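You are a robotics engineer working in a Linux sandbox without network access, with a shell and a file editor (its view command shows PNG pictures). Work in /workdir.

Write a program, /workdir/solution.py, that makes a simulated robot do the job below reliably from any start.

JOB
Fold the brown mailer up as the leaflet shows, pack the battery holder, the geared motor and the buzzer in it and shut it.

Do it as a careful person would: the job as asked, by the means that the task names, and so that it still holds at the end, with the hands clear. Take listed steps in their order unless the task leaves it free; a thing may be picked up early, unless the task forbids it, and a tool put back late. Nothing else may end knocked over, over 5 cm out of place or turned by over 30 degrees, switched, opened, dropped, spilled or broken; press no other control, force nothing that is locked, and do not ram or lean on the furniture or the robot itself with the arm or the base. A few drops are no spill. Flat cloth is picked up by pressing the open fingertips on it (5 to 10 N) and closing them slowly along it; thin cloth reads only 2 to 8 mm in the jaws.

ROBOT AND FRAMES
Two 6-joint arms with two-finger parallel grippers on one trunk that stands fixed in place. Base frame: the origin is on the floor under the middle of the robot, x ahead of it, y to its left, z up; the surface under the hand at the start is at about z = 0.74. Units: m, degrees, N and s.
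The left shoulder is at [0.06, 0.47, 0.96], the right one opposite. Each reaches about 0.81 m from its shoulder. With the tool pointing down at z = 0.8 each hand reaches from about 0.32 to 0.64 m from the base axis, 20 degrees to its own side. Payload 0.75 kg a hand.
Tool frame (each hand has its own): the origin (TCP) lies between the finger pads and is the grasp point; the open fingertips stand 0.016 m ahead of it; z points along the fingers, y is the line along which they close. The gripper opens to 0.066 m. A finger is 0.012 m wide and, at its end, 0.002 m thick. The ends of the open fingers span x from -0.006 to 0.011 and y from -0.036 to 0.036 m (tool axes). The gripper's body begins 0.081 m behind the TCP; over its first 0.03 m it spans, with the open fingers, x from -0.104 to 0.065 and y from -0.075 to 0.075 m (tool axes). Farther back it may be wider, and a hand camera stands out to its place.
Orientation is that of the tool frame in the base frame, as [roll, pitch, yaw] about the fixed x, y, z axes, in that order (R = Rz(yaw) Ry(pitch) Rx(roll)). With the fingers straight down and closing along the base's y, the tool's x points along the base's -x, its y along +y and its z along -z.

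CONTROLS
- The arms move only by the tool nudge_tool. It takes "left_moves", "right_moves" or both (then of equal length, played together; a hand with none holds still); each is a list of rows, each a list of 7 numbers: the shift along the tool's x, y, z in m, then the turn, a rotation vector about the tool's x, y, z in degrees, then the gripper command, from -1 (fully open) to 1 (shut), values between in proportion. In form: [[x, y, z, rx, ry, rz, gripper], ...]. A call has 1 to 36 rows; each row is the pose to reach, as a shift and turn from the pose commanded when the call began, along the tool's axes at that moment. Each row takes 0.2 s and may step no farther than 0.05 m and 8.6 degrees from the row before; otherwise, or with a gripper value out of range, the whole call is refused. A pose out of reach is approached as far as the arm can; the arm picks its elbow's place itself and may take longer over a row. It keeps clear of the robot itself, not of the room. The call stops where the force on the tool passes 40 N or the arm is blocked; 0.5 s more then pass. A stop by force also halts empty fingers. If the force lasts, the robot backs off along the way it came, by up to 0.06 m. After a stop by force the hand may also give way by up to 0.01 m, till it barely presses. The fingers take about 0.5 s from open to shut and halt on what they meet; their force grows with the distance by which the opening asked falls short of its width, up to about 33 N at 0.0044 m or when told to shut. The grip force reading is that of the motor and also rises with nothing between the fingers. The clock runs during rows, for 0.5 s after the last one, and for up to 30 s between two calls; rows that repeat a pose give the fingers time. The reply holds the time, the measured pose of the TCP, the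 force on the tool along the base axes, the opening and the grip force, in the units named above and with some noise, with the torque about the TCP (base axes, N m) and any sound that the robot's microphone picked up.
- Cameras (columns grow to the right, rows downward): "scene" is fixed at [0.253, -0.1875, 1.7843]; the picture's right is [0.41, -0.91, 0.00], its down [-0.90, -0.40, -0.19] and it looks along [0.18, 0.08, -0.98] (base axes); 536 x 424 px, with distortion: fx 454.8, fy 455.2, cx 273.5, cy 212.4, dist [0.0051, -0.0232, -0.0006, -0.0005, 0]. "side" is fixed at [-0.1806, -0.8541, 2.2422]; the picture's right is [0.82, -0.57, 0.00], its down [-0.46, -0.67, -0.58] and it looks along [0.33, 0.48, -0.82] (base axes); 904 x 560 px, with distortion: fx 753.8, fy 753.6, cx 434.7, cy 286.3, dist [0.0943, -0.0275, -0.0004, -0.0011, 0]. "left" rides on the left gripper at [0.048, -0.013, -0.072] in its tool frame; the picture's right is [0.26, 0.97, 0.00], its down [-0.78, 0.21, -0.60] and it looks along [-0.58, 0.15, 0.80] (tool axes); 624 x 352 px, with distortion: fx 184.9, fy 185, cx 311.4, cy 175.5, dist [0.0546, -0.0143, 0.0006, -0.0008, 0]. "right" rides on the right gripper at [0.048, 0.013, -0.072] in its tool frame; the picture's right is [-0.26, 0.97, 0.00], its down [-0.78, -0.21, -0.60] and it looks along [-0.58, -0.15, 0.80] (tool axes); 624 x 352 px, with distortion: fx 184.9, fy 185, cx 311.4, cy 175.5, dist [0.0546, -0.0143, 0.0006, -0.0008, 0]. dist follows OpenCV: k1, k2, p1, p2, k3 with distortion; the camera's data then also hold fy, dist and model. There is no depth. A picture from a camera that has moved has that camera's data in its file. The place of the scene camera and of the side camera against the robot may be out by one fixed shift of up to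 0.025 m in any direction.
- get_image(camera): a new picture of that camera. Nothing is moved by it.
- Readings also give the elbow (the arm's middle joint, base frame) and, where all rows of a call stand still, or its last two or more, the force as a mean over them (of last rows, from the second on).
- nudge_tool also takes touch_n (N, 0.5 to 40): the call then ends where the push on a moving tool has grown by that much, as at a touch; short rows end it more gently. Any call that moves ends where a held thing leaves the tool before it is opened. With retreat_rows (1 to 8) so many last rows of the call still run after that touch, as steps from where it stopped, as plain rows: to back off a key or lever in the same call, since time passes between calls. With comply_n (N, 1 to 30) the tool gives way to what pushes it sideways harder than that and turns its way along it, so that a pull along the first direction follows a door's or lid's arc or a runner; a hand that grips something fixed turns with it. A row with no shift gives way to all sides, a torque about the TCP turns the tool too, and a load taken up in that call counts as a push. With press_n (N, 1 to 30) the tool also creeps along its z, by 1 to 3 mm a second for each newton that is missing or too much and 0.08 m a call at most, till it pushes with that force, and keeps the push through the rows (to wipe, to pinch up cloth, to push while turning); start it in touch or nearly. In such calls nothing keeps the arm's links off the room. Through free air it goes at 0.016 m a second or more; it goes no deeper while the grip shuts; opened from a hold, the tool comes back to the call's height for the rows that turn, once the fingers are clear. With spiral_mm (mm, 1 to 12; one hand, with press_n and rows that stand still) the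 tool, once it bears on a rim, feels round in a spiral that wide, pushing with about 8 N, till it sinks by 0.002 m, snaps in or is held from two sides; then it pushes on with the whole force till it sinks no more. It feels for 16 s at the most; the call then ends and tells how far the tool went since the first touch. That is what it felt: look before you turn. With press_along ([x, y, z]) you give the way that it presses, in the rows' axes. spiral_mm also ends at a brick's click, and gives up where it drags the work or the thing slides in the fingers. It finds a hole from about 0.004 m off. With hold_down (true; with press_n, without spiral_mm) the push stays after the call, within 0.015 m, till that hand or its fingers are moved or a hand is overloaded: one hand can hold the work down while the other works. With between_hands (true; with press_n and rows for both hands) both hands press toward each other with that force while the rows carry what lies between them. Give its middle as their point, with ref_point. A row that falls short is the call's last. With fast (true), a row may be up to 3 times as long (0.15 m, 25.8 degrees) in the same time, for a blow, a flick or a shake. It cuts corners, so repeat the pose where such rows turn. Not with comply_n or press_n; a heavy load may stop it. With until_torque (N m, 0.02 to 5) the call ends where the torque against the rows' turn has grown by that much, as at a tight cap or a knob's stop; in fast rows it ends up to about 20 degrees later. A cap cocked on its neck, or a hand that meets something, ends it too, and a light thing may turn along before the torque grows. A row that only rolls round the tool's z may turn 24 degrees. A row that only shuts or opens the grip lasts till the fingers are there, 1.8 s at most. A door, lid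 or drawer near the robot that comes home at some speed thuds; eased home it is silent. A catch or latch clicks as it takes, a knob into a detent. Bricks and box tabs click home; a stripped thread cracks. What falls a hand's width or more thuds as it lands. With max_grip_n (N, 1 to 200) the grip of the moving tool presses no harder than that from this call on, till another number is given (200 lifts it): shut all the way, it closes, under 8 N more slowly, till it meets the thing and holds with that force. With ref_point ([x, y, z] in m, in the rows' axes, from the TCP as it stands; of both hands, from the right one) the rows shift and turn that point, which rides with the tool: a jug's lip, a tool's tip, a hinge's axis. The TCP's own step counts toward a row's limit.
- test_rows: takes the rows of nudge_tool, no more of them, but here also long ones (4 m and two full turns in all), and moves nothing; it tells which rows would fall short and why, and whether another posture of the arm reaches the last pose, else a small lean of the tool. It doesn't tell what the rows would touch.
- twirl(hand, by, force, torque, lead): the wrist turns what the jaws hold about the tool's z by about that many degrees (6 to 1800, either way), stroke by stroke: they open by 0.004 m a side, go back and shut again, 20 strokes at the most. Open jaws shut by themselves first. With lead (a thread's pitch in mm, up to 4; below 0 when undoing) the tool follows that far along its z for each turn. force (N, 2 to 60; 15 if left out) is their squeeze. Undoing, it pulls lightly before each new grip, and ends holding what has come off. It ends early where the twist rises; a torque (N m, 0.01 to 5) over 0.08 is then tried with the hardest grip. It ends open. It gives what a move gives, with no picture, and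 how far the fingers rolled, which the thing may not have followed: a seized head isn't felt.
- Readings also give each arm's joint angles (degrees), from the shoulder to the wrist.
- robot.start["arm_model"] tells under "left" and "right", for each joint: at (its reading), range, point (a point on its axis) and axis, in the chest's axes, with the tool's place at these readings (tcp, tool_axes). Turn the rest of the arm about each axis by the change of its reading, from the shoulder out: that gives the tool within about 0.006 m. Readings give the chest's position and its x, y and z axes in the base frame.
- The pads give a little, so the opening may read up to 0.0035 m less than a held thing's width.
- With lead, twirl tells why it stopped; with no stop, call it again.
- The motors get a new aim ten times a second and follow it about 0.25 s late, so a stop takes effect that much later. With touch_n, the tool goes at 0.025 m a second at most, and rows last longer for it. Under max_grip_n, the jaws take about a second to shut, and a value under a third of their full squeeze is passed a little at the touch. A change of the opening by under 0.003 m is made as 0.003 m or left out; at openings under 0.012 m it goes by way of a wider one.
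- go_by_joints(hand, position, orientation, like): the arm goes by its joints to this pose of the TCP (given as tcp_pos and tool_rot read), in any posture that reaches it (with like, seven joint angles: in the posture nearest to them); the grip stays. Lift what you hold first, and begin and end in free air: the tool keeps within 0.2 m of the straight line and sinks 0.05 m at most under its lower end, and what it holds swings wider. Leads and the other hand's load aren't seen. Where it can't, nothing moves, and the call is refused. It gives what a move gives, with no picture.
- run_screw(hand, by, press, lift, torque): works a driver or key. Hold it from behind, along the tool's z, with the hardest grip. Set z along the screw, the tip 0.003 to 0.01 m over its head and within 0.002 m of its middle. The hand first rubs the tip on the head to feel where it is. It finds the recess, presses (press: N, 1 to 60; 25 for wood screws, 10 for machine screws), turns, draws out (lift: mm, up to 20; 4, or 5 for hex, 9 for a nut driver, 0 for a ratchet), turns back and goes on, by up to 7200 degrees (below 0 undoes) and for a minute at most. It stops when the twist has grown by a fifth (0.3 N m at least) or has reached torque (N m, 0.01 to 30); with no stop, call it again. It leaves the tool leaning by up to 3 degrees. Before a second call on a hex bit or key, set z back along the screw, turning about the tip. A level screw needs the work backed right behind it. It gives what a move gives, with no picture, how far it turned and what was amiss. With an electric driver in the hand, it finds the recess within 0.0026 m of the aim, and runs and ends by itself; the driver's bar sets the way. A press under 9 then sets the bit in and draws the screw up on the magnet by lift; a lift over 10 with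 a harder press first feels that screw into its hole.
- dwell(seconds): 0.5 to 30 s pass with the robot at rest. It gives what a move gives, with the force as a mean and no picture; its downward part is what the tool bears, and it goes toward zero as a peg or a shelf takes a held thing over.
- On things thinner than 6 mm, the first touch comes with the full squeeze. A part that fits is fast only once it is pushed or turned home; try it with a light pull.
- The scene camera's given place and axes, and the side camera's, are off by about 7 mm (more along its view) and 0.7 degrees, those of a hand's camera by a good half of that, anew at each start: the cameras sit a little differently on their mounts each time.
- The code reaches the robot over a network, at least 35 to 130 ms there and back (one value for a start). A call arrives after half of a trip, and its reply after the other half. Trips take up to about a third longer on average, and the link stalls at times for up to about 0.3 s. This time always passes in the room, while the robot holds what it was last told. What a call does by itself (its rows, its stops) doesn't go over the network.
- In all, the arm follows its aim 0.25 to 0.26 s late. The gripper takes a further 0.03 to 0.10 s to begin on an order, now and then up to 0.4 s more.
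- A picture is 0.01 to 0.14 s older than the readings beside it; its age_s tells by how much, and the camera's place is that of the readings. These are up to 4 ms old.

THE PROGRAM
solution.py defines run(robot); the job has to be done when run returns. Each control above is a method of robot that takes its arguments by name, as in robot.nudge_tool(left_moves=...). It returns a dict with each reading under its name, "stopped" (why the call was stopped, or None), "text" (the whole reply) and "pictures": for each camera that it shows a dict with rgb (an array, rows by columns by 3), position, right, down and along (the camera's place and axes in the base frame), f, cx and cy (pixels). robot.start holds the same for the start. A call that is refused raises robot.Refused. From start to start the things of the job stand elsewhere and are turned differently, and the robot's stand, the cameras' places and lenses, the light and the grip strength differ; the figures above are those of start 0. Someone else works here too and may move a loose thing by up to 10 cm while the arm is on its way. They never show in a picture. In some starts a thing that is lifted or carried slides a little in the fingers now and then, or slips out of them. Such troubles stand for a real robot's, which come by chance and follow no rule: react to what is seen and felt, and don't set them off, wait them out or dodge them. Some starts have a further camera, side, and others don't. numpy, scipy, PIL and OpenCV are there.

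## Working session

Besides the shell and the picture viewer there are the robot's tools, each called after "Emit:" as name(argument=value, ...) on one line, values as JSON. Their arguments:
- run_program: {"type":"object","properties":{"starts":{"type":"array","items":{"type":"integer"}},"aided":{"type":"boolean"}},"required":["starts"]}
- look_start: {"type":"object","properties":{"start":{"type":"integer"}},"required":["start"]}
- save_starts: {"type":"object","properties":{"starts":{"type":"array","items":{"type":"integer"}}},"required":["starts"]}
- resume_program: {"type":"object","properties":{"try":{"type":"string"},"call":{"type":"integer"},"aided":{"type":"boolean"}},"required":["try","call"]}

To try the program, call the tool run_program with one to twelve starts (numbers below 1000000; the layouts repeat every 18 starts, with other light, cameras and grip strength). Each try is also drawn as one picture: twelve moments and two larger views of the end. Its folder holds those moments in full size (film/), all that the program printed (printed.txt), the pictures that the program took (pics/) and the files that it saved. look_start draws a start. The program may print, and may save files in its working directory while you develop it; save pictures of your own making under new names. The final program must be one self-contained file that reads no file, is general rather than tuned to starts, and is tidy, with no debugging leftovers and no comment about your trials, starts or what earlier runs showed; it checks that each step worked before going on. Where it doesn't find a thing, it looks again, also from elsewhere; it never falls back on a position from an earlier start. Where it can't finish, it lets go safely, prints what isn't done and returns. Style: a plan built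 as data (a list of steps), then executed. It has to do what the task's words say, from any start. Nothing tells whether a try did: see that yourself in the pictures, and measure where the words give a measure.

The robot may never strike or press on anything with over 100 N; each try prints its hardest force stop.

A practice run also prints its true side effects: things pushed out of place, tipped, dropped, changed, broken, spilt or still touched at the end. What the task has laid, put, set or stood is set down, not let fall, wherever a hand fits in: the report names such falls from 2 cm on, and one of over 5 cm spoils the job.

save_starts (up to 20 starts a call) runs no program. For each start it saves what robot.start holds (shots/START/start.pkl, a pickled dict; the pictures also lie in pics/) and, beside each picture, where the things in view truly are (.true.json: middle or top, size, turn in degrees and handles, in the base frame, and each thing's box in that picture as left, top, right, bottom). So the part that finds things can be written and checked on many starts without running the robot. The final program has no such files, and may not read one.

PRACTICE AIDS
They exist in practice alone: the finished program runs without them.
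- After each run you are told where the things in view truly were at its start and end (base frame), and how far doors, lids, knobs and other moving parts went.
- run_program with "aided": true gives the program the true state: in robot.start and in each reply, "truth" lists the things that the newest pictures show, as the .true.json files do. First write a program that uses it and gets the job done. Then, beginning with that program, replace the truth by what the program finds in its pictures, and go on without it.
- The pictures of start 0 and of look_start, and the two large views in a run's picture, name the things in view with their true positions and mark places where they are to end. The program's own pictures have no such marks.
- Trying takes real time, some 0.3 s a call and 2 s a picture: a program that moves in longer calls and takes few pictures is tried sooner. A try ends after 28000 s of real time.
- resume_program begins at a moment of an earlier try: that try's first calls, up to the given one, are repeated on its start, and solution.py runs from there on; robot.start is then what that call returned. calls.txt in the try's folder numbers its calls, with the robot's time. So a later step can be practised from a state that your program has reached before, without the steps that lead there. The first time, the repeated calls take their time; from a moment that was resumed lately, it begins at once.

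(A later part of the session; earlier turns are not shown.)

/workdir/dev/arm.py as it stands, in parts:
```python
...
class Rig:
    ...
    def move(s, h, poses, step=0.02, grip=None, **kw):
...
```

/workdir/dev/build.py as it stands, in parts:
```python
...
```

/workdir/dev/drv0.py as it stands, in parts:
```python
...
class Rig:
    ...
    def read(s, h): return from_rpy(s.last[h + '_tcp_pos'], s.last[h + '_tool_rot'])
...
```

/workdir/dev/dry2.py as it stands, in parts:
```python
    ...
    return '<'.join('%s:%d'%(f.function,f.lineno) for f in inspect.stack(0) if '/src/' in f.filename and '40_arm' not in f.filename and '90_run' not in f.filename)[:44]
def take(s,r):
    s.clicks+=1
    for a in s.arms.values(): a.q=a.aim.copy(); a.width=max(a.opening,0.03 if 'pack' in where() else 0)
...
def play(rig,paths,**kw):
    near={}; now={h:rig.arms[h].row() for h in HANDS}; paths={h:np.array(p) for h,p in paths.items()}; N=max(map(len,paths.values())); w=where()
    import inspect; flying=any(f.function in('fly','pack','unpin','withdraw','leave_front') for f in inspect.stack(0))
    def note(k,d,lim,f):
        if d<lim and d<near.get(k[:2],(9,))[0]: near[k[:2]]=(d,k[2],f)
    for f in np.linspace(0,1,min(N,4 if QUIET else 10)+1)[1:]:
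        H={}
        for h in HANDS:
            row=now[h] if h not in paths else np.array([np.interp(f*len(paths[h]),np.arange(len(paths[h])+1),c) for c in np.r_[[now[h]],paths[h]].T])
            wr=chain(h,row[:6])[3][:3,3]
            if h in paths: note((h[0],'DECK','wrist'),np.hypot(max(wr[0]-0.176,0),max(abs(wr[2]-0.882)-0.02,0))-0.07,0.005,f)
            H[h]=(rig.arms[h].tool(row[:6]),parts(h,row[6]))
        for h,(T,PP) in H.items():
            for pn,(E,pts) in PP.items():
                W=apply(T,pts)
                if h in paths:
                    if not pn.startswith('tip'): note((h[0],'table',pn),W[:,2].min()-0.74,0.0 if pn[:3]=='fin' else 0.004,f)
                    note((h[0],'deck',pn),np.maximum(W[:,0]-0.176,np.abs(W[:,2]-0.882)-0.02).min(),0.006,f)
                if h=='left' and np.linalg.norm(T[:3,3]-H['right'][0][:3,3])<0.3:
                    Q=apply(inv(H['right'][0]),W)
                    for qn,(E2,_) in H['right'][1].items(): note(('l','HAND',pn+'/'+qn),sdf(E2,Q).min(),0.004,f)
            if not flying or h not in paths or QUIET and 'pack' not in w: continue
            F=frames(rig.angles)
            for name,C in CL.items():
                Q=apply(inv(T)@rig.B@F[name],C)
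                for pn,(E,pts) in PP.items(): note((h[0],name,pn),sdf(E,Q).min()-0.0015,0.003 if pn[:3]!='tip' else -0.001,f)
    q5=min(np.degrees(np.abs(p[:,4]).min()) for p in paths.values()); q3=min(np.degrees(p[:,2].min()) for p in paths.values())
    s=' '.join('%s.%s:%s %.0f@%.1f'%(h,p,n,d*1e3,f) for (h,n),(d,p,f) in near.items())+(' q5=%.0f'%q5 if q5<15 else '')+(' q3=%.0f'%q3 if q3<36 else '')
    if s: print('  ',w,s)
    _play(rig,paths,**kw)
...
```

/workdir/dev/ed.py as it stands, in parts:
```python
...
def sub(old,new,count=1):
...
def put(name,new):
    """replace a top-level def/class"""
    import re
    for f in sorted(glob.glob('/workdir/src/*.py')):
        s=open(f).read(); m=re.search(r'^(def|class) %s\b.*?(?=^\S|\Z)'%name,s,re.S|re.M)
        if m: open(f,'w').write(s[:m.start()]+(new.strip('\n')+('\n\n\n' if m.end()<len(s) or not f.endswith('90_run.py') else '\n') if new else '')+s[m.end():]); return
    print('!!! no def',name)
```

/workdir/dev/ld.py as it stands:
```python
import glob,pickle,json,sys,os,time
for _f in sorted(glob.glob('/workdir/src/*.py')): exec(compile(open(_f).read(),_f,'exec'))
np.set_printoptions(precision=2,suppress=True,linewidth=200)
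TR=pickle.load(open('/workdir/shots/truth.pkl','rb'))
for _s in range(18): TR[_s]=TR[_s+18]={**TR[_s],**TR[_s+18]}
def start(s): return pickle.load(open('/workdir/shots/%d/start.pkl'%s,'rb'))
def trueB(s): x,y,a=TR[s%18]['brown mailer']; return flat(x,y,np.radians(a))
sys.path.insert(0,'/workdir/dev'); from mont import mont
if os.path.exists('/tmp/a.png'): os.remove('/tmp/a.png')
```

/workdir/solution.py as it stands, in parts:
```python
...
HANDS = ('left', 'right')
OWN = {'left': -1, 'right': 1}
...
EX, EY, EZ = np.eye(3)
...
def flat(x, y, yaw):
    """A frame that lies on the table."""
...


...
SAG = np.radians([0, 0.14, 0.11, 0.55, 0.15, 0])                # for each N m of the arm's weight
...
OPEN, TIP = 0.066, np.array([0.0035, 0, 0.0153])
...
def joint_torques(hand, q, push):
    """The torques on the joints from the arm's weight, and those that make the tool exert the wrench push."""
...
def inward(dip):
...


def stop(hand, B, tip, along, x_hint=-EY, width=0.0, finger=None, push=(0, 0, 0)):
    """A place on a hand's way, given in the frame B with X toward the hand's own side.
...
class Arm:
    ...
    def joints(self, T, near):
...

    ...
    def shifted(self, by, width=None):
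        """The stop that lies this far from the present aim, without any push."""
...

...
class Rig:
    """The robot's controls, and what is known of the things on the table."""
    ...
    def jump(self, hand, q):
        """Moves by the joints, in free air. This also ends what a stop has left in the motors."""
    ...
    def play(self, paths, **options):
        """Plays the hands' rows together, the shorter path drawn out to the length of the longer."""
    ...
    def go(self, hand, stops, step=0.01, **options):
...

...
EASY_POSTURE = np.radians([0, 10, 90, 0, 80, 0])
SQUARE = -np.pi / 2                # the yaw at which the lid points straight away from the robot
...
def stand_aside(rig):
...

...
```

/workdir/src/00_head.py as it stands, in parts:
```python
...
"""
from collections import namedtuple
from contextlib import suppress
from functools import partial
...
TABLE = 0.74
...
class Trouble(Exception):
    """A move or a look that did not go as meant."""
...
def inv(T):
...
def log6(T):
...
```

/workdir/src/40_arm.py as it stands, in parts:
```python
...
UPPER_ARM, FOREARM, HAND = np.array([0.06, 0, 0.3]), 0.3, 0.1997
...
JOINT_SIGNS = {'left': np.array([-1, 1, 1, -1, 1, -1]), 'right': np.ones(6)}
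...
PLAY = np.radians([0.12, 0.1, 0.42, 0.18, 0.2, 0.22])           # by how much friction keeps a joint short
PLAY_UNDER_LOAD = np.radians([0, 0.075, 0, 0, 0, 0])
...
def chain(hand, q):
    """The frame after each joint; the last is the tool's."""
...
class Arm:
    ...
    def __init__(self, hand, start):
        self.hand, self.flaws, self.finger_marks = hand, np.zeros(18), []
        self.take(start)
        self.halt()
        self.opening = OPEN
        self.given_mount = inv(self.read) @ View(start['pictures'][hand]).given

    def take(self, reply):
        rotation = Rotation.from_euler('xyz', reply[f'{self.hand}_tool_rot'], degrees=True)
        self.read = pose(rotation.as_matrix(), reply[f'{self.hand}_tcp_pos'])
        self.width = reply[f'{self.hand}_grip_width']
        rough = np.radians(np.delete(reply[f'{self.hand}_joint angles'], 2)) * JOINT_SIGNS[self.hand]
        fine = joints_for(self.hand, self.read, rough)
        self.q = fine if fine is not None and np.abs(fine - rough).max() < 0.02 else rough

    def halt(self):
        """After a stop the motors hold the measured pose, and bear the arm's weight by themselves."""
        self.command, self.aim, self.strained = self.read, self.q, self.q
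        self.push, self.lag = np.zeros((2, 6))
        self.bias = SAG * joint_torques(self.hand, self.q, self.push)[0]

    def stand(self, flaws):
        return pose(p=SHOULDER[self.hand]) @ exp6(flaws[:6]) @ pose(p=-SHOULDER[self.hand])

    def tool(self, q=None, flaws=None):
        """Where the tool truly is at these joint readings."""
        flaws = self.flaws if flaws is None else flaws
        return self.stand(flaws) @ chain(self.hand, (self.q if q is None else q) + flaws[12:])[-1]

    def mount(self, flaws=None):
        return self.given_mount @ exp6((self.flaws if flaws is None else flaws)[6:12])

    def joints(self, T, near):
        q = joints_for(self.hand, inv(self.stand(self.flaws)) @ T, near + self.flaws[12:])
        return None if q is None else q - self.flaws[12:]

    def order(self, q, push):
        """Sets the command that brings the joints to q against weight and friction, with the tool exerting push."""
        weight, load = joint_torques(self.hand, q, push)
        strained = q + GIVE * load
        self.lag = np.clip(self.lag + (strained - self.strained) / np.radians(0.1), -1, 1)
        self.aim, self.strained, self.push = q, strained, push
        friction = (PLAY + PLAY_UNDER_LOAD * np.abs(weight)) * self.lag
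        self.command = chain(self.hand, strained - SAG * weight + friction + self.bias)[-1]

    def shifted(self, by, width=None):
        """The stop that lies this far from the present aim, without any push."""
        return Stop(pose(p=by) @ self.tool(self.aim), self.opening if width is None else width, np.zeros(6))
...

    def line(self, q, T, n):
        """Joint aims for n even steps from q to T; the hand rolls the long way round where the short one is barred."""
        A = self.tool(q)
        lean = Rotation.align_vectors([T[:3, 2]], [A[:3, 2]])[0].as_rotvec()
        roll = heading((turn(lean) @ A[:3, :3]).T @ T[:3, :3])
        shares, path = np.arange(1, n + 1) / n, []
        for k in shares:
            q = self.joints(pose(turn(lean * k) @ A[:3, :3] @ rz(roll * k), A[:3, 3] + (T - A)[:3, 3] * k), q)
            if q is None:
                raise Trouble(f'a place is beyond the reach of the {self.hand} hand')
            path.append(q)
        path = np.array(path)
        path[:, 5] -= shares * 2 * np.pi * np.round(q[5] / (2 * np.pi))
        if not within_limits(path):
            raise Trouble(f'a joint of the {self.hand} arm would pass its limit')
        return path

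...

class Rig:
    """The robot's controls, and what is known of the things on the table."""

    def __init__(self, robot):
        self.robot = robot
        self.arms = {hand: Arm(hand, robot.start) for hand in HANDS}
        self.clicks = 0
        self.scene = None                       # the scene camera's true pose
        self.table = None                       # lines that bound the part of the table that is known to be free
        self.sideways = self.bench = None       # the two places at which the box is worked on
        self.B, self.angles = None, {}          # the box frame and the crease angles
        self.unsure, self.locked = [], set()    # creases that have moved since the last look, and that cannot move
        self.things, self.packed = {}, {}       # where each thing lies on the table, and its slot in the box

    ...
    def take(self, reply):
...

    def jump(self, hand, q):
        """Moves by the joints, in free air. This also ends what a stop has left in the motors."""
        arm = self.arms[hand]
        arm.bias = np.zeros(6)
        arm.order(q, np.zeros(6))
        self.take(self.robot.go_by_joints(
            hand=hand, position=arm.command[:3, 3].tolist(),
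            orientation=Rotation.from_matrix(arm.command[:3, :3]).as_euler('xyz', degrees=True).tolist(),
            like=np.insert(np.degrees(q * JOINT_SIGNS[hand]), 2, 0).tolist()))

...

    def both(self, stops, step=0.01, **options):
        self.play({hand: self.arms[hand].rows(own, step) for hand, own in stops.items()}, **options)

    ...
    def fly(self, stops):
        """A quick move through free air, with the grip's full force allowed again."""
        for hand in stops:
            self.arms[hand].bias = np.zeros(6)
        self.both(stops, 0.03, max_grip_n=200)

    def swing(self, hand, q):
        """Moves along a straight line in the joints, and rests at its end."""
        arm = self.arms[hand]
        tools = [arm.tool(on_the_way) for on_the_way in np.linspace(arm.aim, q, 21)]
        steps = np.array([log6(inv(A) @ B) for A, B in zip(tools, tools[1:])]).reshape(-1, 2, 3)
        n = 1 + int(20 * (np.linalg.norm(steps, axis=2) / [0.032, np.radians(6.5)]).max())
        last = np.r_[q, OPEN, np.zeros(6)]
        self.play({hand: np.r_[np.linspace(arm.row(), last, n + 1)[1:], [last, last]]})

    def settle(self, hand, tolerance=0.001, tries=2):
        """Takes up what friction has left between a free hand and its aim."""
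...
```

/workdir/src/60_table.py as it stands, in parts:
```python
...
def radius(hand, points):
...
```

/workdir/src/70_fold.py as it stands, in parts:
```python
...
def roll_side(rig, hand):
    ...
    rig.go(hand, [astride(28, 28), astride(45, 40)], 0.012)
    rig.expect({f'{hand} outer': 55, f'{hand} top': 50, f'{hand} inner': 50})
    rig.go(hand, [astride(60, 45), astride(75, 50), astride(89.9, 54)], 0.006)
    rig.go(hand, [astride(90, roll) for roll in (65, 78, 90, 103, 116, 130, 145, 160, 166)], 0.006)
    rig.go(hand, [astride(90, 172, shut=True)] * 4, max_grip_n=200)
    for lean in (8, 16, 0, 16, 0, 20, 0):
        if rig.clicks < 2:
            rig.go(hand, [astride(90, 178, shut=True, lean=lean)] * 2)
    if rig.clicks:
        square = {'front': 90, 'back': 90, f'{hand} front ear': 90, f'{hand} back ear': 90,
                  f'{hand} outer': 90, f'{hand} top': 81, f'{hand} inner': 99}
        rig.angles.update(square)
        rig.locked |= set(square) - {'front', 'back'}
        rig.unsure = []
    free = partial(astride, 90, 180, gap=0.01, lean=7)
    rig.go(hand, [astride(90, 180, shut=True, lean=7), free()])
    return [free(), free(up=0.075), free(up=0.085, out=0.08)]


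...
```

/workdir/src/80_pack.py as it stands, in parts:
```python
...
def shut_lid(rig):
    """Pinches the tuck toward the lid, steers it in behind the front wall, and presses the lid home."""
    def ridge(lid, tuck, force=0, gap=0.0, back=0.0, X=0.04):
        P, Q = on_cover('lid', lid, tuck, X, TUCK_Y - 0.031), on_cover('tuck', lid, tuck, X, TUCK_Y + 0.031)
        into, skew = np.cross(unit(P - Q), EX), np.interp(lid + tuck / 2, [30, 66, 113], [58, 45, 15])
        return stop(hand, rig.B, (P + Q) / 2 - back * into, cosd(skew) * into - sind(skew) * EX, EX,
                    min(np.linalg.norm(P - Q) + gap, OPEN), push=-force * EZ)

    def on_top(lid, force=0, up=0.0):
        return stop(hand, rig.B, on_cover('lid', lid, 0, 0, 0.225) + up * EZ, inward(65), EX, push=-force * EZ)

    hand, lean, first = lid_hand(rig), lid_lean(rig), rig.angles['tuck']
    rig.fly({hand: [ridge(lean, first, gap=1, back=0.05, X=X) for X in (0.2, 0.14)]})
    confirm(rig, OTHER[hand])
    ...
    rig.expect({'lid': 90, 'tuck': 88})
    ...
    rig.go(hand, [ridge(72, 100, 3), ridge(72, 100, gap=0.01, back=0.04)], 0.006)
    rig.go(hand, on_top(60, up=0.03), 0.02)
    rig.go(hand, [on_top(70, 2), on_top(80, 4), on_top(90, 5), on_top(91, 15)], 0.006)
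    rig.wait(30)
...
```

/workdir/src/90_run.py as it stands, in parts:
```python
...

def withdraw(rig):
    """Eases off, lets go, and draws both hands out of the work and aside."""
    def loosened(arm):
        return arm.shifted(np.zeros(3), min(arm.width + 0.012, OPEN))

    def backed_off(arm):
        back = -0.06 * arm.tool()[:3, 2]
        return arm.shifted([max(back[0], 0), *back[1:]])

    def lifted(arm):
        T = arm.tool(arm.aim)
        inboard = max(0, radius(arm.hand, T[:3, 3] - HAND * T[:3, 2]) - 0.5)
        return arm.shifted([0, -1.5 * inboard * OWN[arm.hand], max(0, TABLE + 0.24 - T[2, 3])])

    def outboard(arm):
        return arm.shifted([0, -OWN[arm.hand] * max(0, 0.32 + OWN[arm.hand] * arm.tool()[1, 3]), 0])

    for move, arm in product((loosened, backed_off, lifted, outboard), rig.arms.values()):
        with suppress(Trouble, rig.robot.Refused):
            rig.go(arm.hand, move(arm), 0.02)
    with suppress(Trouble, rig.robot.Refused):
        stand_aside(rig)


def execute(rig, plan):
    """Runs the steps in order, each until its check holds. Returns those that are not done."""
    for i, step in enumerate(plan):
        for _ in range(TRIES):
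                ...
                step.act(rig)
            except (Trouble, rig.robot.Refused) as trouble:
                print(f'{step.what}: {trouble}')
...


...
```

```bash
cd /workdir; grep -E "rolled|shut|lean" runs/056_start14/printed.txt | head -12; python3 dev/build.py; cat >> solution.py <<'E'


def run(robot):
    np.set_printoptions(precision=2,suppress=True)
    rig=Rig(robot); B=flat(0.37,0,SQUARE); f=open('log.txt','w')
    def wiggle(q0,tag):
        E={h:[] for h in HANDS}
        for s in (1,-1):
            rig.play({h:[np.r_[q0[h]+s*np.radians(2)*np.array([OWN[h],1,-1,1,1,1])*k,OPEN,np.zeros(6)] for k in (0.5,1,1,0.5,0,0)] for h in HANDS})
            for h in HANDS: E[h].append(np.degrees(rig.arms[h].q-q0[h]))
        for h in HANDS: print(tag,h,np.mean(E[h],0),'sag',np.degrees(SAG*joint_torques(h,q0[h],np.zeros(6))[0]),file=f)
    for (X,z,dip),d in zip(((0.15,0.1,90),(0.3,0.12,40),(0.15,0.1,90),(0.2,0.2,70)),(1,1,-1,-1)):
        q0={h:rig.arms[h].joints(stop(h,B,[X,0,z],inward(dip)).T,EASY_POSTURE) for h in HANDS}
        stand_aside(rig)
        for h in HANDS: rig.jump(h,q0[h])
        wiggle(q0,'before')
        try: rig.go('right',rig.arms['right'].shifted(0.03*d*EZ),0.005,touch_n=0.5); rig.go('right',rig.arms['right'].shifted(-0.03*d*EZ),0.005,touch_n=0.5)
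        except Trouble as e: print(e,file=f)
        for a in rig.arms.values(): a.bias=np.zeros(6)
        wiggle(q0,'after')
        for h in HANDS: rig.jump(h,q0[h])
        wiggle(q0,'synced')
E
```

```text
[190] rolled w=0.0235: M[0.379, 0.005, 0.741] -90.0 t0 RFE=93 RIW=72 ROW=90 RWT=90
CHECKPOINT rolledright call 190
[192] shut w=0.0090: M[0.38, 0.007, 0.741] -89.0 t0 RBE=90 RFE=90 RIW=107 RWT=73
[194] lean 8 w=0.0084:  
[196] lean 16 w=0.0110: M[0.379, 0.007, 0.742] -89.0 t0 RWT=72
[198] lean 0 w=0.0090: M[0.379, 0.006, 0.741] -89.0 t0 RIW=100 RWT=80
[225] rolled w=0.0249: M[0.378, 0.001, 0.741] -90.0 t0 LFE=93 LIW=61 LOW=90 LWT=99
CHECKPOINT rolledleft call 225
[227] shut w=0.0186:  LIW=89 LWT=78
[229] lean 8 w=0.0084: M[0.379, -0.001, 0.741] -91.0 t0 LBE=90 LFE=90 LIW=104 LWT=77
[231] lean 16 w=0.0110: M[0.379, -0.001, 0.742] -91.0 t0 
[233] lean 0 w=0.0087: M[0.379, -0.001, 0.741] -91.0 t0 LIW=100 LWT=81
```

Emit:
run_program(starts=[14], aided=true)

```text
start 14: the program ran to its end; ended at 88 s after 52 calls; force stops 0; side effects: none; picture: runs/061_start14/film.png
truly, at the start (base frame, m): brown mailer middle [0.309, -0.025, 0.741], turned -104.0 degrees; battery holder middle [0.396, 0.338, 0.749], turned 33.0 degrees; brown mailer inside top [0.313, -0.026, 0.743], turned -104.0 degrees; geared motor middle [0.352, -0.459, 0.749], turned 122.0 degrees; buzzer middle [0.489, -0.262, 0.748], turned 80.0 degrees; brown mailer left outer wall middle [0.341, 0.104, 0.741], turned to -0.0 degrees (shut 90.0, open 0.0); brown mailer left back ear middle [0.428, 0.071, 0.741], turned to 0.0 degrees (shut 90.0, open 0.0); brown mailer left wall top middle [0.35, 0.14, 0.741], turned to 0.0 degrees (shut 90.0, open 0.0); brown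 mailer left front ear middle [0.25, 0.115, 0.741], turned to -0.0 degrees (shut 90.0, open 0.0); brown mailer right back ear middle [0.368, -0.165, 0.741], turned to 0.0 degrees (shut 90.0, open 0.0); brown mailer back wall middle [0.399, -0.047, 0.741], turned to -0.0 degrees (shut 90.0, open 0.0); brown mailer left inner wall middle [0.359, 0.176, 0.741], turned to 0.0 degrees (shut 90.0, open 0.0); brown mailer right lid wing middle [0.461, -0.179, 0.741], turned to 0.0 degrees (shut 90.0, open 0.0); brown mailer right inner wall middle [0.259, -0.225, 0.741], turned to 0.0 degrees (shut 90.0, open 0.0); brown mailer front wall middle [0.219, -0.002, 0.741], turned to 0.0 degrees (shut 90.0, open 0.0); brown mailer right wall top middle [0.268, -0.189, 0.741], turned to 0.0 degrees (shut 90.0, open 0.0)
truly, at the end (base frame, m): brown mailer middle [0.309, -0.025, 0.741], turned -104.0 degrees; battery holder middle [0.396, 0.338, 0.749], turned 33.0 degrees; brown mailer inside top [0.313, -0.026, 0.743], turned -104.0 degrees; geared motor middle [0.352, -0.459, 0.749], turned 122.0 degrees; buzzer middle [0.489, -0.262, 0.748], turned 80.0 degrees; brown mailer left inner wall middle [0.359, 0.176, 0.741], turned to 0.0 degrees (shut 90.0, open 0.0); brown mailer right back ear middle [0.368, -0.165, 0.741], turned to 0.0 degrees (shut 90.0, open 0.0); brown mailer left wall top middle [0.35, 0.14, 0.741], turned to 0.0 degrees (shut 90.0, open 0.0); brown mailer right lid wing middle [0.461, -0.179, 0.741], turned to 0.0 degrees (shut 90.0, open 0.0); brown mailer left outer wall middle [0.341, 0.104, 0.741], turned to -0.0 degrees (shut 90.0, open 0.0); brown mailer right wall top middle [0.268, -0.189, 0.741], turned to 0.0 degrees (shut 90.0, open 0.0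); brown mailer right outer wall middle [0.277, -0.153, 0.741], turned to -0.0 degrees (shut 90.0, open 0.0); brown mailer right inner wall middle [0.259, -0.225, 0.741], turned to 0.0 degrees (shut 90.0, open 0.0); brown mailer left back ear middle [0.428, 0.071, 0.741], turned to 0.0 degrees (shut 90.0, open 0.0); brown mailer left front ear middle [0.25, 0.115, 0.741], turned to -0.0 degrees (shut 90.0, open 0.0); brown mailer back wall middle [0.399, -0.047, 0.741], turned to -0.0 degrees (shut 90.0, open 0.0)
truly, parts that move: brown mailer left outer wall turns from 90 (shut) to 0 (open) degrees: -0 at the start, -0 to -0 on the way, -0 at the end; brown mailer left back ear turns from 90 (shut) to 0 (open) degrees: 0 at the start, 0 to 0 on the way, 0 at the end; brown mailer left wall top turns from 90 (shut) to 0 (open) degrees: 0 at the start, 0 to 0 on the way, 0 at the end; brown mailer left front ear turns from 90 (shut) to 0 (open) degrees: -0 at the start, -0 to -0 on the way, -0 at the end; brown mailer right back ear turns from 90 (shut) to 0 (open) degrees: 0 at the start, 0 to 0 on the way, 0 at the end; brown mailer back wall turns from 90 (shut) to 0 (open) degrees: -0 at the start, -0 to -0 on the way, -0 at the end; brown mailer left inner wall turns from 90 (shut) to 0 (open) degrees: 0 at the start, 0 to 0 on the way, 0 at the end; brown mailer right lid wing turns from 90 (shut) to 0 (open) degrees: 0 at the start, 0 to 0 on the way, 0 at the end
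```

```bash
cd /workdir; cat runs/061_start14/log.txt | cut -c1-150
```

```text
before left [-0.21  0.07  0.09  0.08 -0.24 -0.2 ] sag [ 0.    1.08  0.41 -0.04  0.01  0.  ]
before right [ 0.01  0.08 -0.23 -0.08  0.08  0.05] sag [ 0.    1.08  0.41  0.04  0.01 -0.  ]
stopped in row 1 (right hand): the force on the tool changed by as much as was asked; the commanded pose now lies on the row's line, as far along as t
after left [ 0.08 -0.82 -0.46 -0.19 -0.02  0.23] sag [ 0.    1.08  0.41 -0.04  0.01  0.  ]
after right [-0.01 -0.45 -0.8  -0.01  0.26 -0.06] sag [ 0.    1.08  0.41  0.04  0.01 -0.  ]
synced left [-0.01  0.   -0.01  0.08 -0.06  0.05] sag [ 0.    1.08  0.41 -0.04  0.01  0.  ]
synced right [-0.03 -0.06  0.1  -0.16 -0.11 -0.  ] sag [ 0.    1.08  0.41  0.04  0.01 -0.  ]
before left [-0.03  0.07 -0.03  0.06 -0.02  0.04] sag [ 0.    0.76  0.29  0.21 -0.06 -0.  ]
before right [ 0.03  0.22 -0.01  0.04 -0.24 -0.05] sag [ 0.    0.76  0.29 -0.21 -0.06  0.  ]
stopped in row 1 (right hand): the force on the tool changed by as much as was asked; the commanded pose now lies on the row's line, as far along as t
after left [ 0.16 -0.57 -0.33 -0.01  0.11  0.  ] sag [ 0.    0.76  0.29  0.21 -0.06 -0.  ]
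after right [ 0.3   0.03 -0.59  0.57 -0.15  0.1 ] sag [ 0.    0.76  0.29 -0.21 -0.06  0.  ]
synced left [-0.   -0.18  0.16  0.19 -0.05 -0.12] sag [ 0.    0.76  0.29  0.21 -0.06 -0.  ]
synced right [ 0.24 -0.05  0.24  0.18 -0.29  0.06] sag [ 0.    0.76  0.29 -0.21 -0.06  0.  ]
before left [-0.04 -0.07 -0.09  0.12  0.06 -0.05] sag [ 0.    1.08  0.41 -0.04  0.01  0.  ]
before right [-0.02 -0.13  0.32 -0.04 -0.23  0.05] sag [ 0.    1.08  0.41  0.04  0.01 -0.  ]
stopped in row 1 (right hand): the force on the tool changed by as much as was asked; the commanded pose now lies on the row's line, as far along as t
after left [-0.01 -0.99  0.02 -0.11 -0.34  0.05] sag [ 0.    1.08  0.41 -0.04  0.01  0.  ]
after right [-0.01 -0.27 -1.01  0.1   0.05  0.19] sag [ 0.    1.08  0.41  0.04  0.01 -0.  ]
synced left [-0.11 -0.23  0.4   0.17 -0.38 -0.2 ] sag [ 0.    1.08  0.41 -0.04  0.01  0.  ]
synced right [ 0.13 -0.22  0.35 -0.12 -0.17  0.09] sag [ 0.    1.08  0.41  0.04  0.01 -0.  ]
before left [-0.04 -0.04  0.29 -0.03 -0.27  0.12] sag [ 0.    0.84  0.45  0.09  0.03 -0.  ]
before right [ 0.05  0.03 -0.24 -0.04  0.32  0.07] sag [ 0.    0.84  0.45 -0.09  0.03  0.  ]
stopped in row 1 (right hand): the force on the tool changed by as much as was asked; the commanded pose now lies on the row's line, as far along as t
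after left [ 0.04 -0.57 -0.42 -0.18  0.06 -0.01] sag [ 0.    0.84  0.45  0.09  0.03 -0.  ]
after right [-0.17 -0.2  -0.56  0.28 -0.08 -0.37] sag [ 0.    0.84  0.45 -0.09  0.03  0.  ]
synced left [ 0.08  0.17 -0.14  0.02  0.17  0.02] sag [ 0.    0.84  0.45  0.09  0.03 -0.  ]
synced right [-0.   -0.07  0.1  -0.13  0.07  0.07] sag [ 0.    0.84  0.45 -0.09  0.03  0.  ]
```

```bash
cd /workdir; cat runs/*/texts.txt runs/*/printed.txt 2>/dev/null | grep -hE "out of reach|stopped in" | sed 's/^ *\[[0-9]*\] //; s/[0-9.]\+/N/g' | cut -c1-260 | sort | uniq -c | sort -rn | head -12
```

```text
      5     if rigNreply['stopped'] or 'out of reach' in rigNreply['text']: raise Trouble(rigNreply['stopped'] or 'short')
      4 stopped in row N (right hand): the held thing left the tool; the commanded pose is now the measured one
      4 stopped in row N (right hand): the force on the tool passed its limit at N N (the readings are from after the stop); the commanded pose is now the measured one
      4 right hand out of reach, approached as far as the arm can: row N (row N: the arm would meet the robot's body; short by N m and N degrees)
      4 <run_path>NTrouble: stopped in row N (left hand): the force on the tool passed its limit at N N (the readings are from after the stop); the commanded pose is now the measured one
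      3 <run_path>NTrouble: stopped in row N (right hand): the force on the tool passed its limit at N N (the readings are from after the stop); the commanded pose is now the measured one
      2 stopped in row N (left hand): the force on the tool passed its limit at N N (the readings are from after the stop); the commanded pose is now the measured one
      2 left hand out of reach, approached as far as the arm can: row N (row N: the arm would meet the robot's body; short by N m and N degrees)
      2 fold the right side and lock it: stopped in row N (right hand): the held thing left the tool; the commanded pose is now the measured one
      1 <run_path>NTrouble: stopped in row N (right hand): the held thing left the tool; the commanded pose is now the measured one
```

```bash
cd /workdir; cat > /tmp/e.py <<'E'
exec(open('/workdir/dev/ed.py').read())
sub("from collections import namedtuple","import re\nfrom collections import namedtuple")
s=open('/workdir/src/40_arm.py').read()
def cut(a,b): i=s.index(a); return s[i:s.index(b,i)]
sub("""        self.take(start)
        self.halt()
        self.opening = OPEN
""","""        self.lag, self.opening = np.zeros(6), OPEN
        self.take(start)
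        self.halt()
""")
sub(cut("    def halt(self):","    def stand("),'''    def halt(self):
        """After a stop the measured pose counts as commanded, and the motors keep their lead over it."""
        self.command, self.aim, self.strained = self.read, self.q, self.q
        self.push, self.bias = np.zeros((2, 6))
        self.kept = self.lead(joint_torques(self.hand, self.q, self.push)[0])

    def lead(self, weight):
        """How far the motors have to aim beyond the joints, against weight and friction."""
        return (PLAY + PLAY_UNDER_LOAD * np.abs(weight)) * self.lag - SAG * weight

''')
sub("""        friction = (PLAY + PLAY_UNDER_LOAD * np.abs(weight)) * self.lag
        self.command = chain(self.hand, strained - SAG * weight + friction + self.bias)[-1]
""","""        self.command = chain(self.hand, strained + self.lead(weight) - self.kept + self.bias)[-1]

    def moves(self, rows):
        \"\"\"Orders these rows, and returns them in the form that nudge_tool takes.\"\"\"
        back, moves = inv(self.command), []
        for row in rows:
            self.order(row[:6], row[7:])
            self.opening, move = row[6], log6(back @ self.command)
            moves.append(np.r_[move[:3], np.degrees(move[3:]), np.clip(1 - 2 * row[6] / OPEN, -1, 1)].tolist())
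        return moves
""")
sub("""        self.clicks = 0
        self.scene = None """,'''        self.clicks = 0
        self.trail = []                         # the rows that each hand has played since it left free air
        self.scene = None ''')
sub(cut("    def jump(self","    def both("),'''    def drop_trail(self, *hands):
        self.trail = list(filter(None, ({h: rows for h, rows in move.items() if h not in hands} for move in self.trail)))

    def jump(self, hand, q):
        """Moves by the joints, in free air. This also ends the lead that a stop has left in the motors."""
        arm = self.arms[hand]
        self.drop_trail(hand)
        arm.bias, arm.kept = np.zeros((2, 6))
        arm.order(q, np.zeros(6))
        self.send(self.robot.go_by_joints, hand=hand, position=arm.command[:3, 3].tolist(),
                  orientation=Rotation.from_matrix(arm.command[:3, :3]).as_euler('xyz', degrees=True).tolist(),
                  like=np.insert(np.degrees(q * JOINT_SIGNS[hand]), 2, 0).tolist())

    def play(self, paths, **options):
        """Plays the hands' rows together, the shorter path drawn out to the length of the longer.

        Card that springs off the fingers stops a call like a thing that is lost; both hands then go on from there.
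        """
        n, hands, done = max(map(len, paths.values())), list(paths), 0
        rows = {hand: drawn_out([arm.row(), *paths.get(hand, [])], n + 1) for hand, arm in self.arms.items()}
        for spare in range(n // 36 + 4, -1, -1):
            batch = {hand: rows[hand][done:done + 37] for hand in hands}
            try:
                played = 0
                self.send(self.robot.nudge_tool, **options,
                          **{f'{hand}_moves': self.arms[hand].moves(batch[hand][1:]) for hand in hands})
                played = 36
            except Stopped as stopped:
                played, hands = max(stopped.row - 2, 0), HANDS
                if 'left the tool' not in str(stopped) or not spare:
                    self.trail.append({hand: rows[hand][[done + played] * 2] for hand in HANDS if hand not in batch})
                    raise
            finally:
                self.trail.append({hand: own[:played + 1] for hand, own in batch.items()})
            done += played
            if done >= n:
                return

''')
E
echo
```

```text
(no output)
```

```bash
cd /workdir; python3 - <<'E'
t=open('/tmp/e.py').read(); t=t[:t.index('sub("""        self.clicks = 0')]
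exec(t)
sub("from contextlib import suppress","from contextlib import contextmanager, suppress")
sub("""        self.halt()
        self.given_mount""","""        self.halt()
        self.trail = [self.row()]               # the rows played since it left free air, in step with the other arm's
        self.given_mount""")
sub("""    def line(self, q, T, n):""","""    def in_free_air(self):
        self.trail, self.bias = [self.row()] * len(self.trail), np.zeros(6)

    def line(self, q, T, n):""")
s=open('/workdir/src/40_arm.py').read()
sub(cut("    def take(self, reply):\n        self.clicks","    def both("),'''    def take(self, reply):
        """Notes a reply's readings. Returns why the call ended early, if it did."""
        self.clicks += reply['text'].count('click')
        why = reply['stopped'] or ''.join(re.findall('.*out of reach.*', reply['text']))
        for arm in self.arms.values():
            arm.take(reply)
            if why:
                arm.halt()
        return why

    @contextmanager
    def ordering(self):
        """Takes back what was noted of an order if the robot refuses it."""
        before = [vars(arm).copy() for arm in self.arms.values()]
        try:
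            yield
        except self.robot.Refused as refusal:
            for arm, state in zip(self.arms.values(), before):
                vars(arm).update(state)
            raise Trouble(str(refusal)) from None

    def jump(self, hand, q):
        """Moves by the joints, in free air. This also ends the lead that a stop has left in the motors."""
        arm = self.arms[hand]
        with self.ordering():
            arm.bias, arm.kept = np.zeros((2, 6))
            arm.order(q, np.zeros(6))
            why = self.take(self.robot.go_by_joints(
                hand=hand, position=arm.command[:3, 3].tolist(),
                orientation=Rotation.from_matrix(arm.command[:3, :3]).as_euler('xyz', degrees=True).tolist(),
                like=np.insert(np.degrees(q * JOINT_SIGNS[hand]), 2, 0).tolist()))
        arm.in_free_air()
        if why:
            raise Trouble(why)

    def play(self, paths, **options):
        """Plays the hands' rows together, the shorter path drawn out to the length of the longer.

        Card that springs off the fingers stops a call as a lost thing does; both hands then go on from there.
        """
        n, hands, done, stops = max(map(len, paths.values())), list(paths), 0, 0
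        rows = {hand: drawn_out([arm.row(), *paths.get(hand, [])], n) for hand, arm in self.arms.items()}
        while done < n:
            with self.ordering():
                moves = {f'{hand}_moves': self.arms[hand].moves(rows[hand][done:done + 36]) for hand in hands}
                why = self.take(self.robot.nudge_tool(**moves, **options))
            played = max([2, *map(int, re.findall(r'row (\\d+)', why))]) - 2 if why else 36
            for hand, arm in self.arms.items():
                arm.trail.extend(rows[hand][done:done + played])
            done += played
            if why:
                hands, stops = HANDS, stops + 1
                if 'left the tool' not in why or stops > 4:
                    raise Trouble(why)

    def retrace(self):
        """Takes both hands back into free air by the way they came."""
        trails = {hand: np.array(arm.trail[::-1]) for hand, arm in self.arms.items()}
        n = 2 + max(np.flatnonzero(np.diff(trail, axis=0).any(1)).max(initial=0) for trail in trails.values())
        self.play({hand: np.r_[np.linspace(self.arms[hand].row(), trail[0], 5), trail[:n]]
                   for hand, trail in trails.items()})

''')
sub("""        for hand in stops:
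            self.arms[hand].bias = np.zeros(6)
        self.both(stops, 0.03, max_grip_n=200)
""","""        arms = [self.arms[hand] for hand in stops]
        for arm in arms:
            arm.in_free_air()
        self.both(stops, 0.03, max_grip_n=200)
        for arm in arms:
            arm.in_free_air()
            if arm.kept.any() and arm.tool()[2, 3] > TABLE + 0.08:
                self.jump(arm.hand, arm.aim)
""")
sub("""        self.play({hand: np.r_[np.linspace(arm.row(), last, n + 1)[1:], [last, last]]})
""","""        self.play({hand: np.r_[np.linspace(arm.row(), last, n + 1)[1:], [last, last]]})
        arm.in_free_air()
""")
sub("""class Rig:""",'''def drawn_out(rows, n):
    """n rows at even steps along these, the first of which is where they set out from."""
    shares = np.linspace(0, 1, len(rows))
    return np.stack([np.interp(np.arange(1, n + 1) / n, shares, column) for column in np.transpose(rows)], 1)


class Rig:''')
sub("""    if rig.clicks:
        square = {'front': 90, 'back': 90, f'{hand} front ear': 90, f'{hand} back ear': 90,
                  f'{hand} outer': 90, f'{hand} top': 81, f'{hand} inner': 99}
        rig.angles.update(square)
        rig.locked |= set(square) - {'front', 'back'}
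        rig.unsure = []
""","""    if not rig.clicks:
        raise Trouble('the tabs did not click home')
    square = {'front': 90, 'back': 90, f'{hand} front ear': 90, f'{hand} back ear': 90,
              f'{hand} outer': 90, f'{hand} top': 81, f'{hand} inner': 99}
    rig.angles.update(square)
    rig.locked |= set(square) - {'front', 'back'}
    rig.unsure = []
""")
sub("    rig.go(hand, on_top(60, up=0.03), 0.02)\n","    rig.fly({hand: on_top(60, up=0.03)})\n")
put('withdraw','''
def withdraw(rig):
    """Lets go, and draws both hands out of the work and aside."""
    def backed_off(arm):
        back = -0.06 * arm.tool()[:3, 2]
        return arm.shifted([max(back[0], 0), *back[1:]])

    def lifted(arm):
        T = arm.tool(arm.aim)
        inboard = max(0, radius(arm.hand, T[:3, 3] - HAND * T[:3, 2]) - 0.5)
        return arm.shifted([0, -1.5 * inboard * OWN[arm.hand], max(0, TABLE + 0.24 - T[2, 3])])

    def outboard(arm):
        return arm.shifted([0, -OWN[arm.hand] * max(0, 0.32 + OWN[arm.hand] * arm.tool()[1, 3]), 0])

    try:
        rig.retrace()
    except Trouble:
        with suppress(Trouble):
            rig.both({hand: [arm.shifted(np.zeros(3), min(arm.width + 0.025, OPEN))] * 3
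                      for hand, arm in rig.arms.items()})
    for move, arm in product((backed_off, lifted, outboard), rig.arms.values()):
        with suppress(Trouble):
            rig.fly({arm.hand: move(arm)})
    with suppress(Trouble):
        stand_aside(rig)
''')
sub("except (Trouble, rig.robot.Refused) as trouble","except Trouble as trouble")
sub("with suppress(Trouble, rig.robot.Refused)","with suppress(Trouble)")
E
sed -i 's/^def take(s,r):/def take(s,r):/; s/a.width=max(a.opening,0.03 if .pack. in where() else 0)$/&\n    return ""/' dev/dry2.py; python3 dev/dry2.py -q 14 3;  python3 dev/build.py spy
```

```text
start 14
   slid buzzer [ 0.49 -0.26] [ 0.51 -0.32]
  => (0.350 0.050 -180) (0.370 -0.000 -90) [] 252 101 921
start 3
   slid geared motor [ 0.38 -0.29] [ 0.46 -0.32]
  => (0.350 0.050 -180) (0.370 -0.000 -90) [] 247 97 917
```

```bash
cd /workdir; python3 - <<'E'
exec(open('/workdir/dev/ed.py').read())
s=open('/workdir/src/40_arm.py').read()
def cut(a,b): i=s.index(a); return s[i:s.index(b,i)]
sub(cut("        rows = {hand: drawn_out","            if why:\n                hands"),'''        rows = {hand: drawn_out([arm.row(), *paths.get(hand, [])], n + 1) for hand, arm in self.arms.items()}
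        while done < n:
            with self.ordering():
                moves = {f'{hand}_moves': self.arms[hand].moves(rows[hand][done + 1:][:36]) for hand in hands}
                why = self.take(self.robot.nudge_tool(**moves, **options))
            reached = done + 36
            if why:
                last = done + max(map(int, re.findall(r'row (\\d+)', why)), default=0)
                reached = min(range(max(last - 3, done), min(last + 1, n)),
                              key=lambda k: sum(np.abs(rows[hand][k, :6] - self.arms[hand].q).sum() for hand in hands))
            for hand, arm in self.arms.items():
                arm.trail.extend(rows[hand][done + 1:reached + 1])
            done = reached
''')
put('drawn_out','''
def drawn_out(rows, n):
    """n rows at even steps along these."""
    old, new = np.linspace(0, 1, len(rows)), np.linspace(0, 1, n)
    return np.stack([np.interp(new, old, column) for column in np.transpose(rows)], 1)
''')
E
python3 dev/dry2.py -q 10;  python3 dev/build.py spy
```

```text
start 10
   slid geared motor [ 0.37 -0.36] [ 0.43 -0.38]
   slid battery holder [0.5 0.2] [0.52 0.29]
  => (0.340 0.050 -180) (0.370 -0.000 -90) [] 258 101 936
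```

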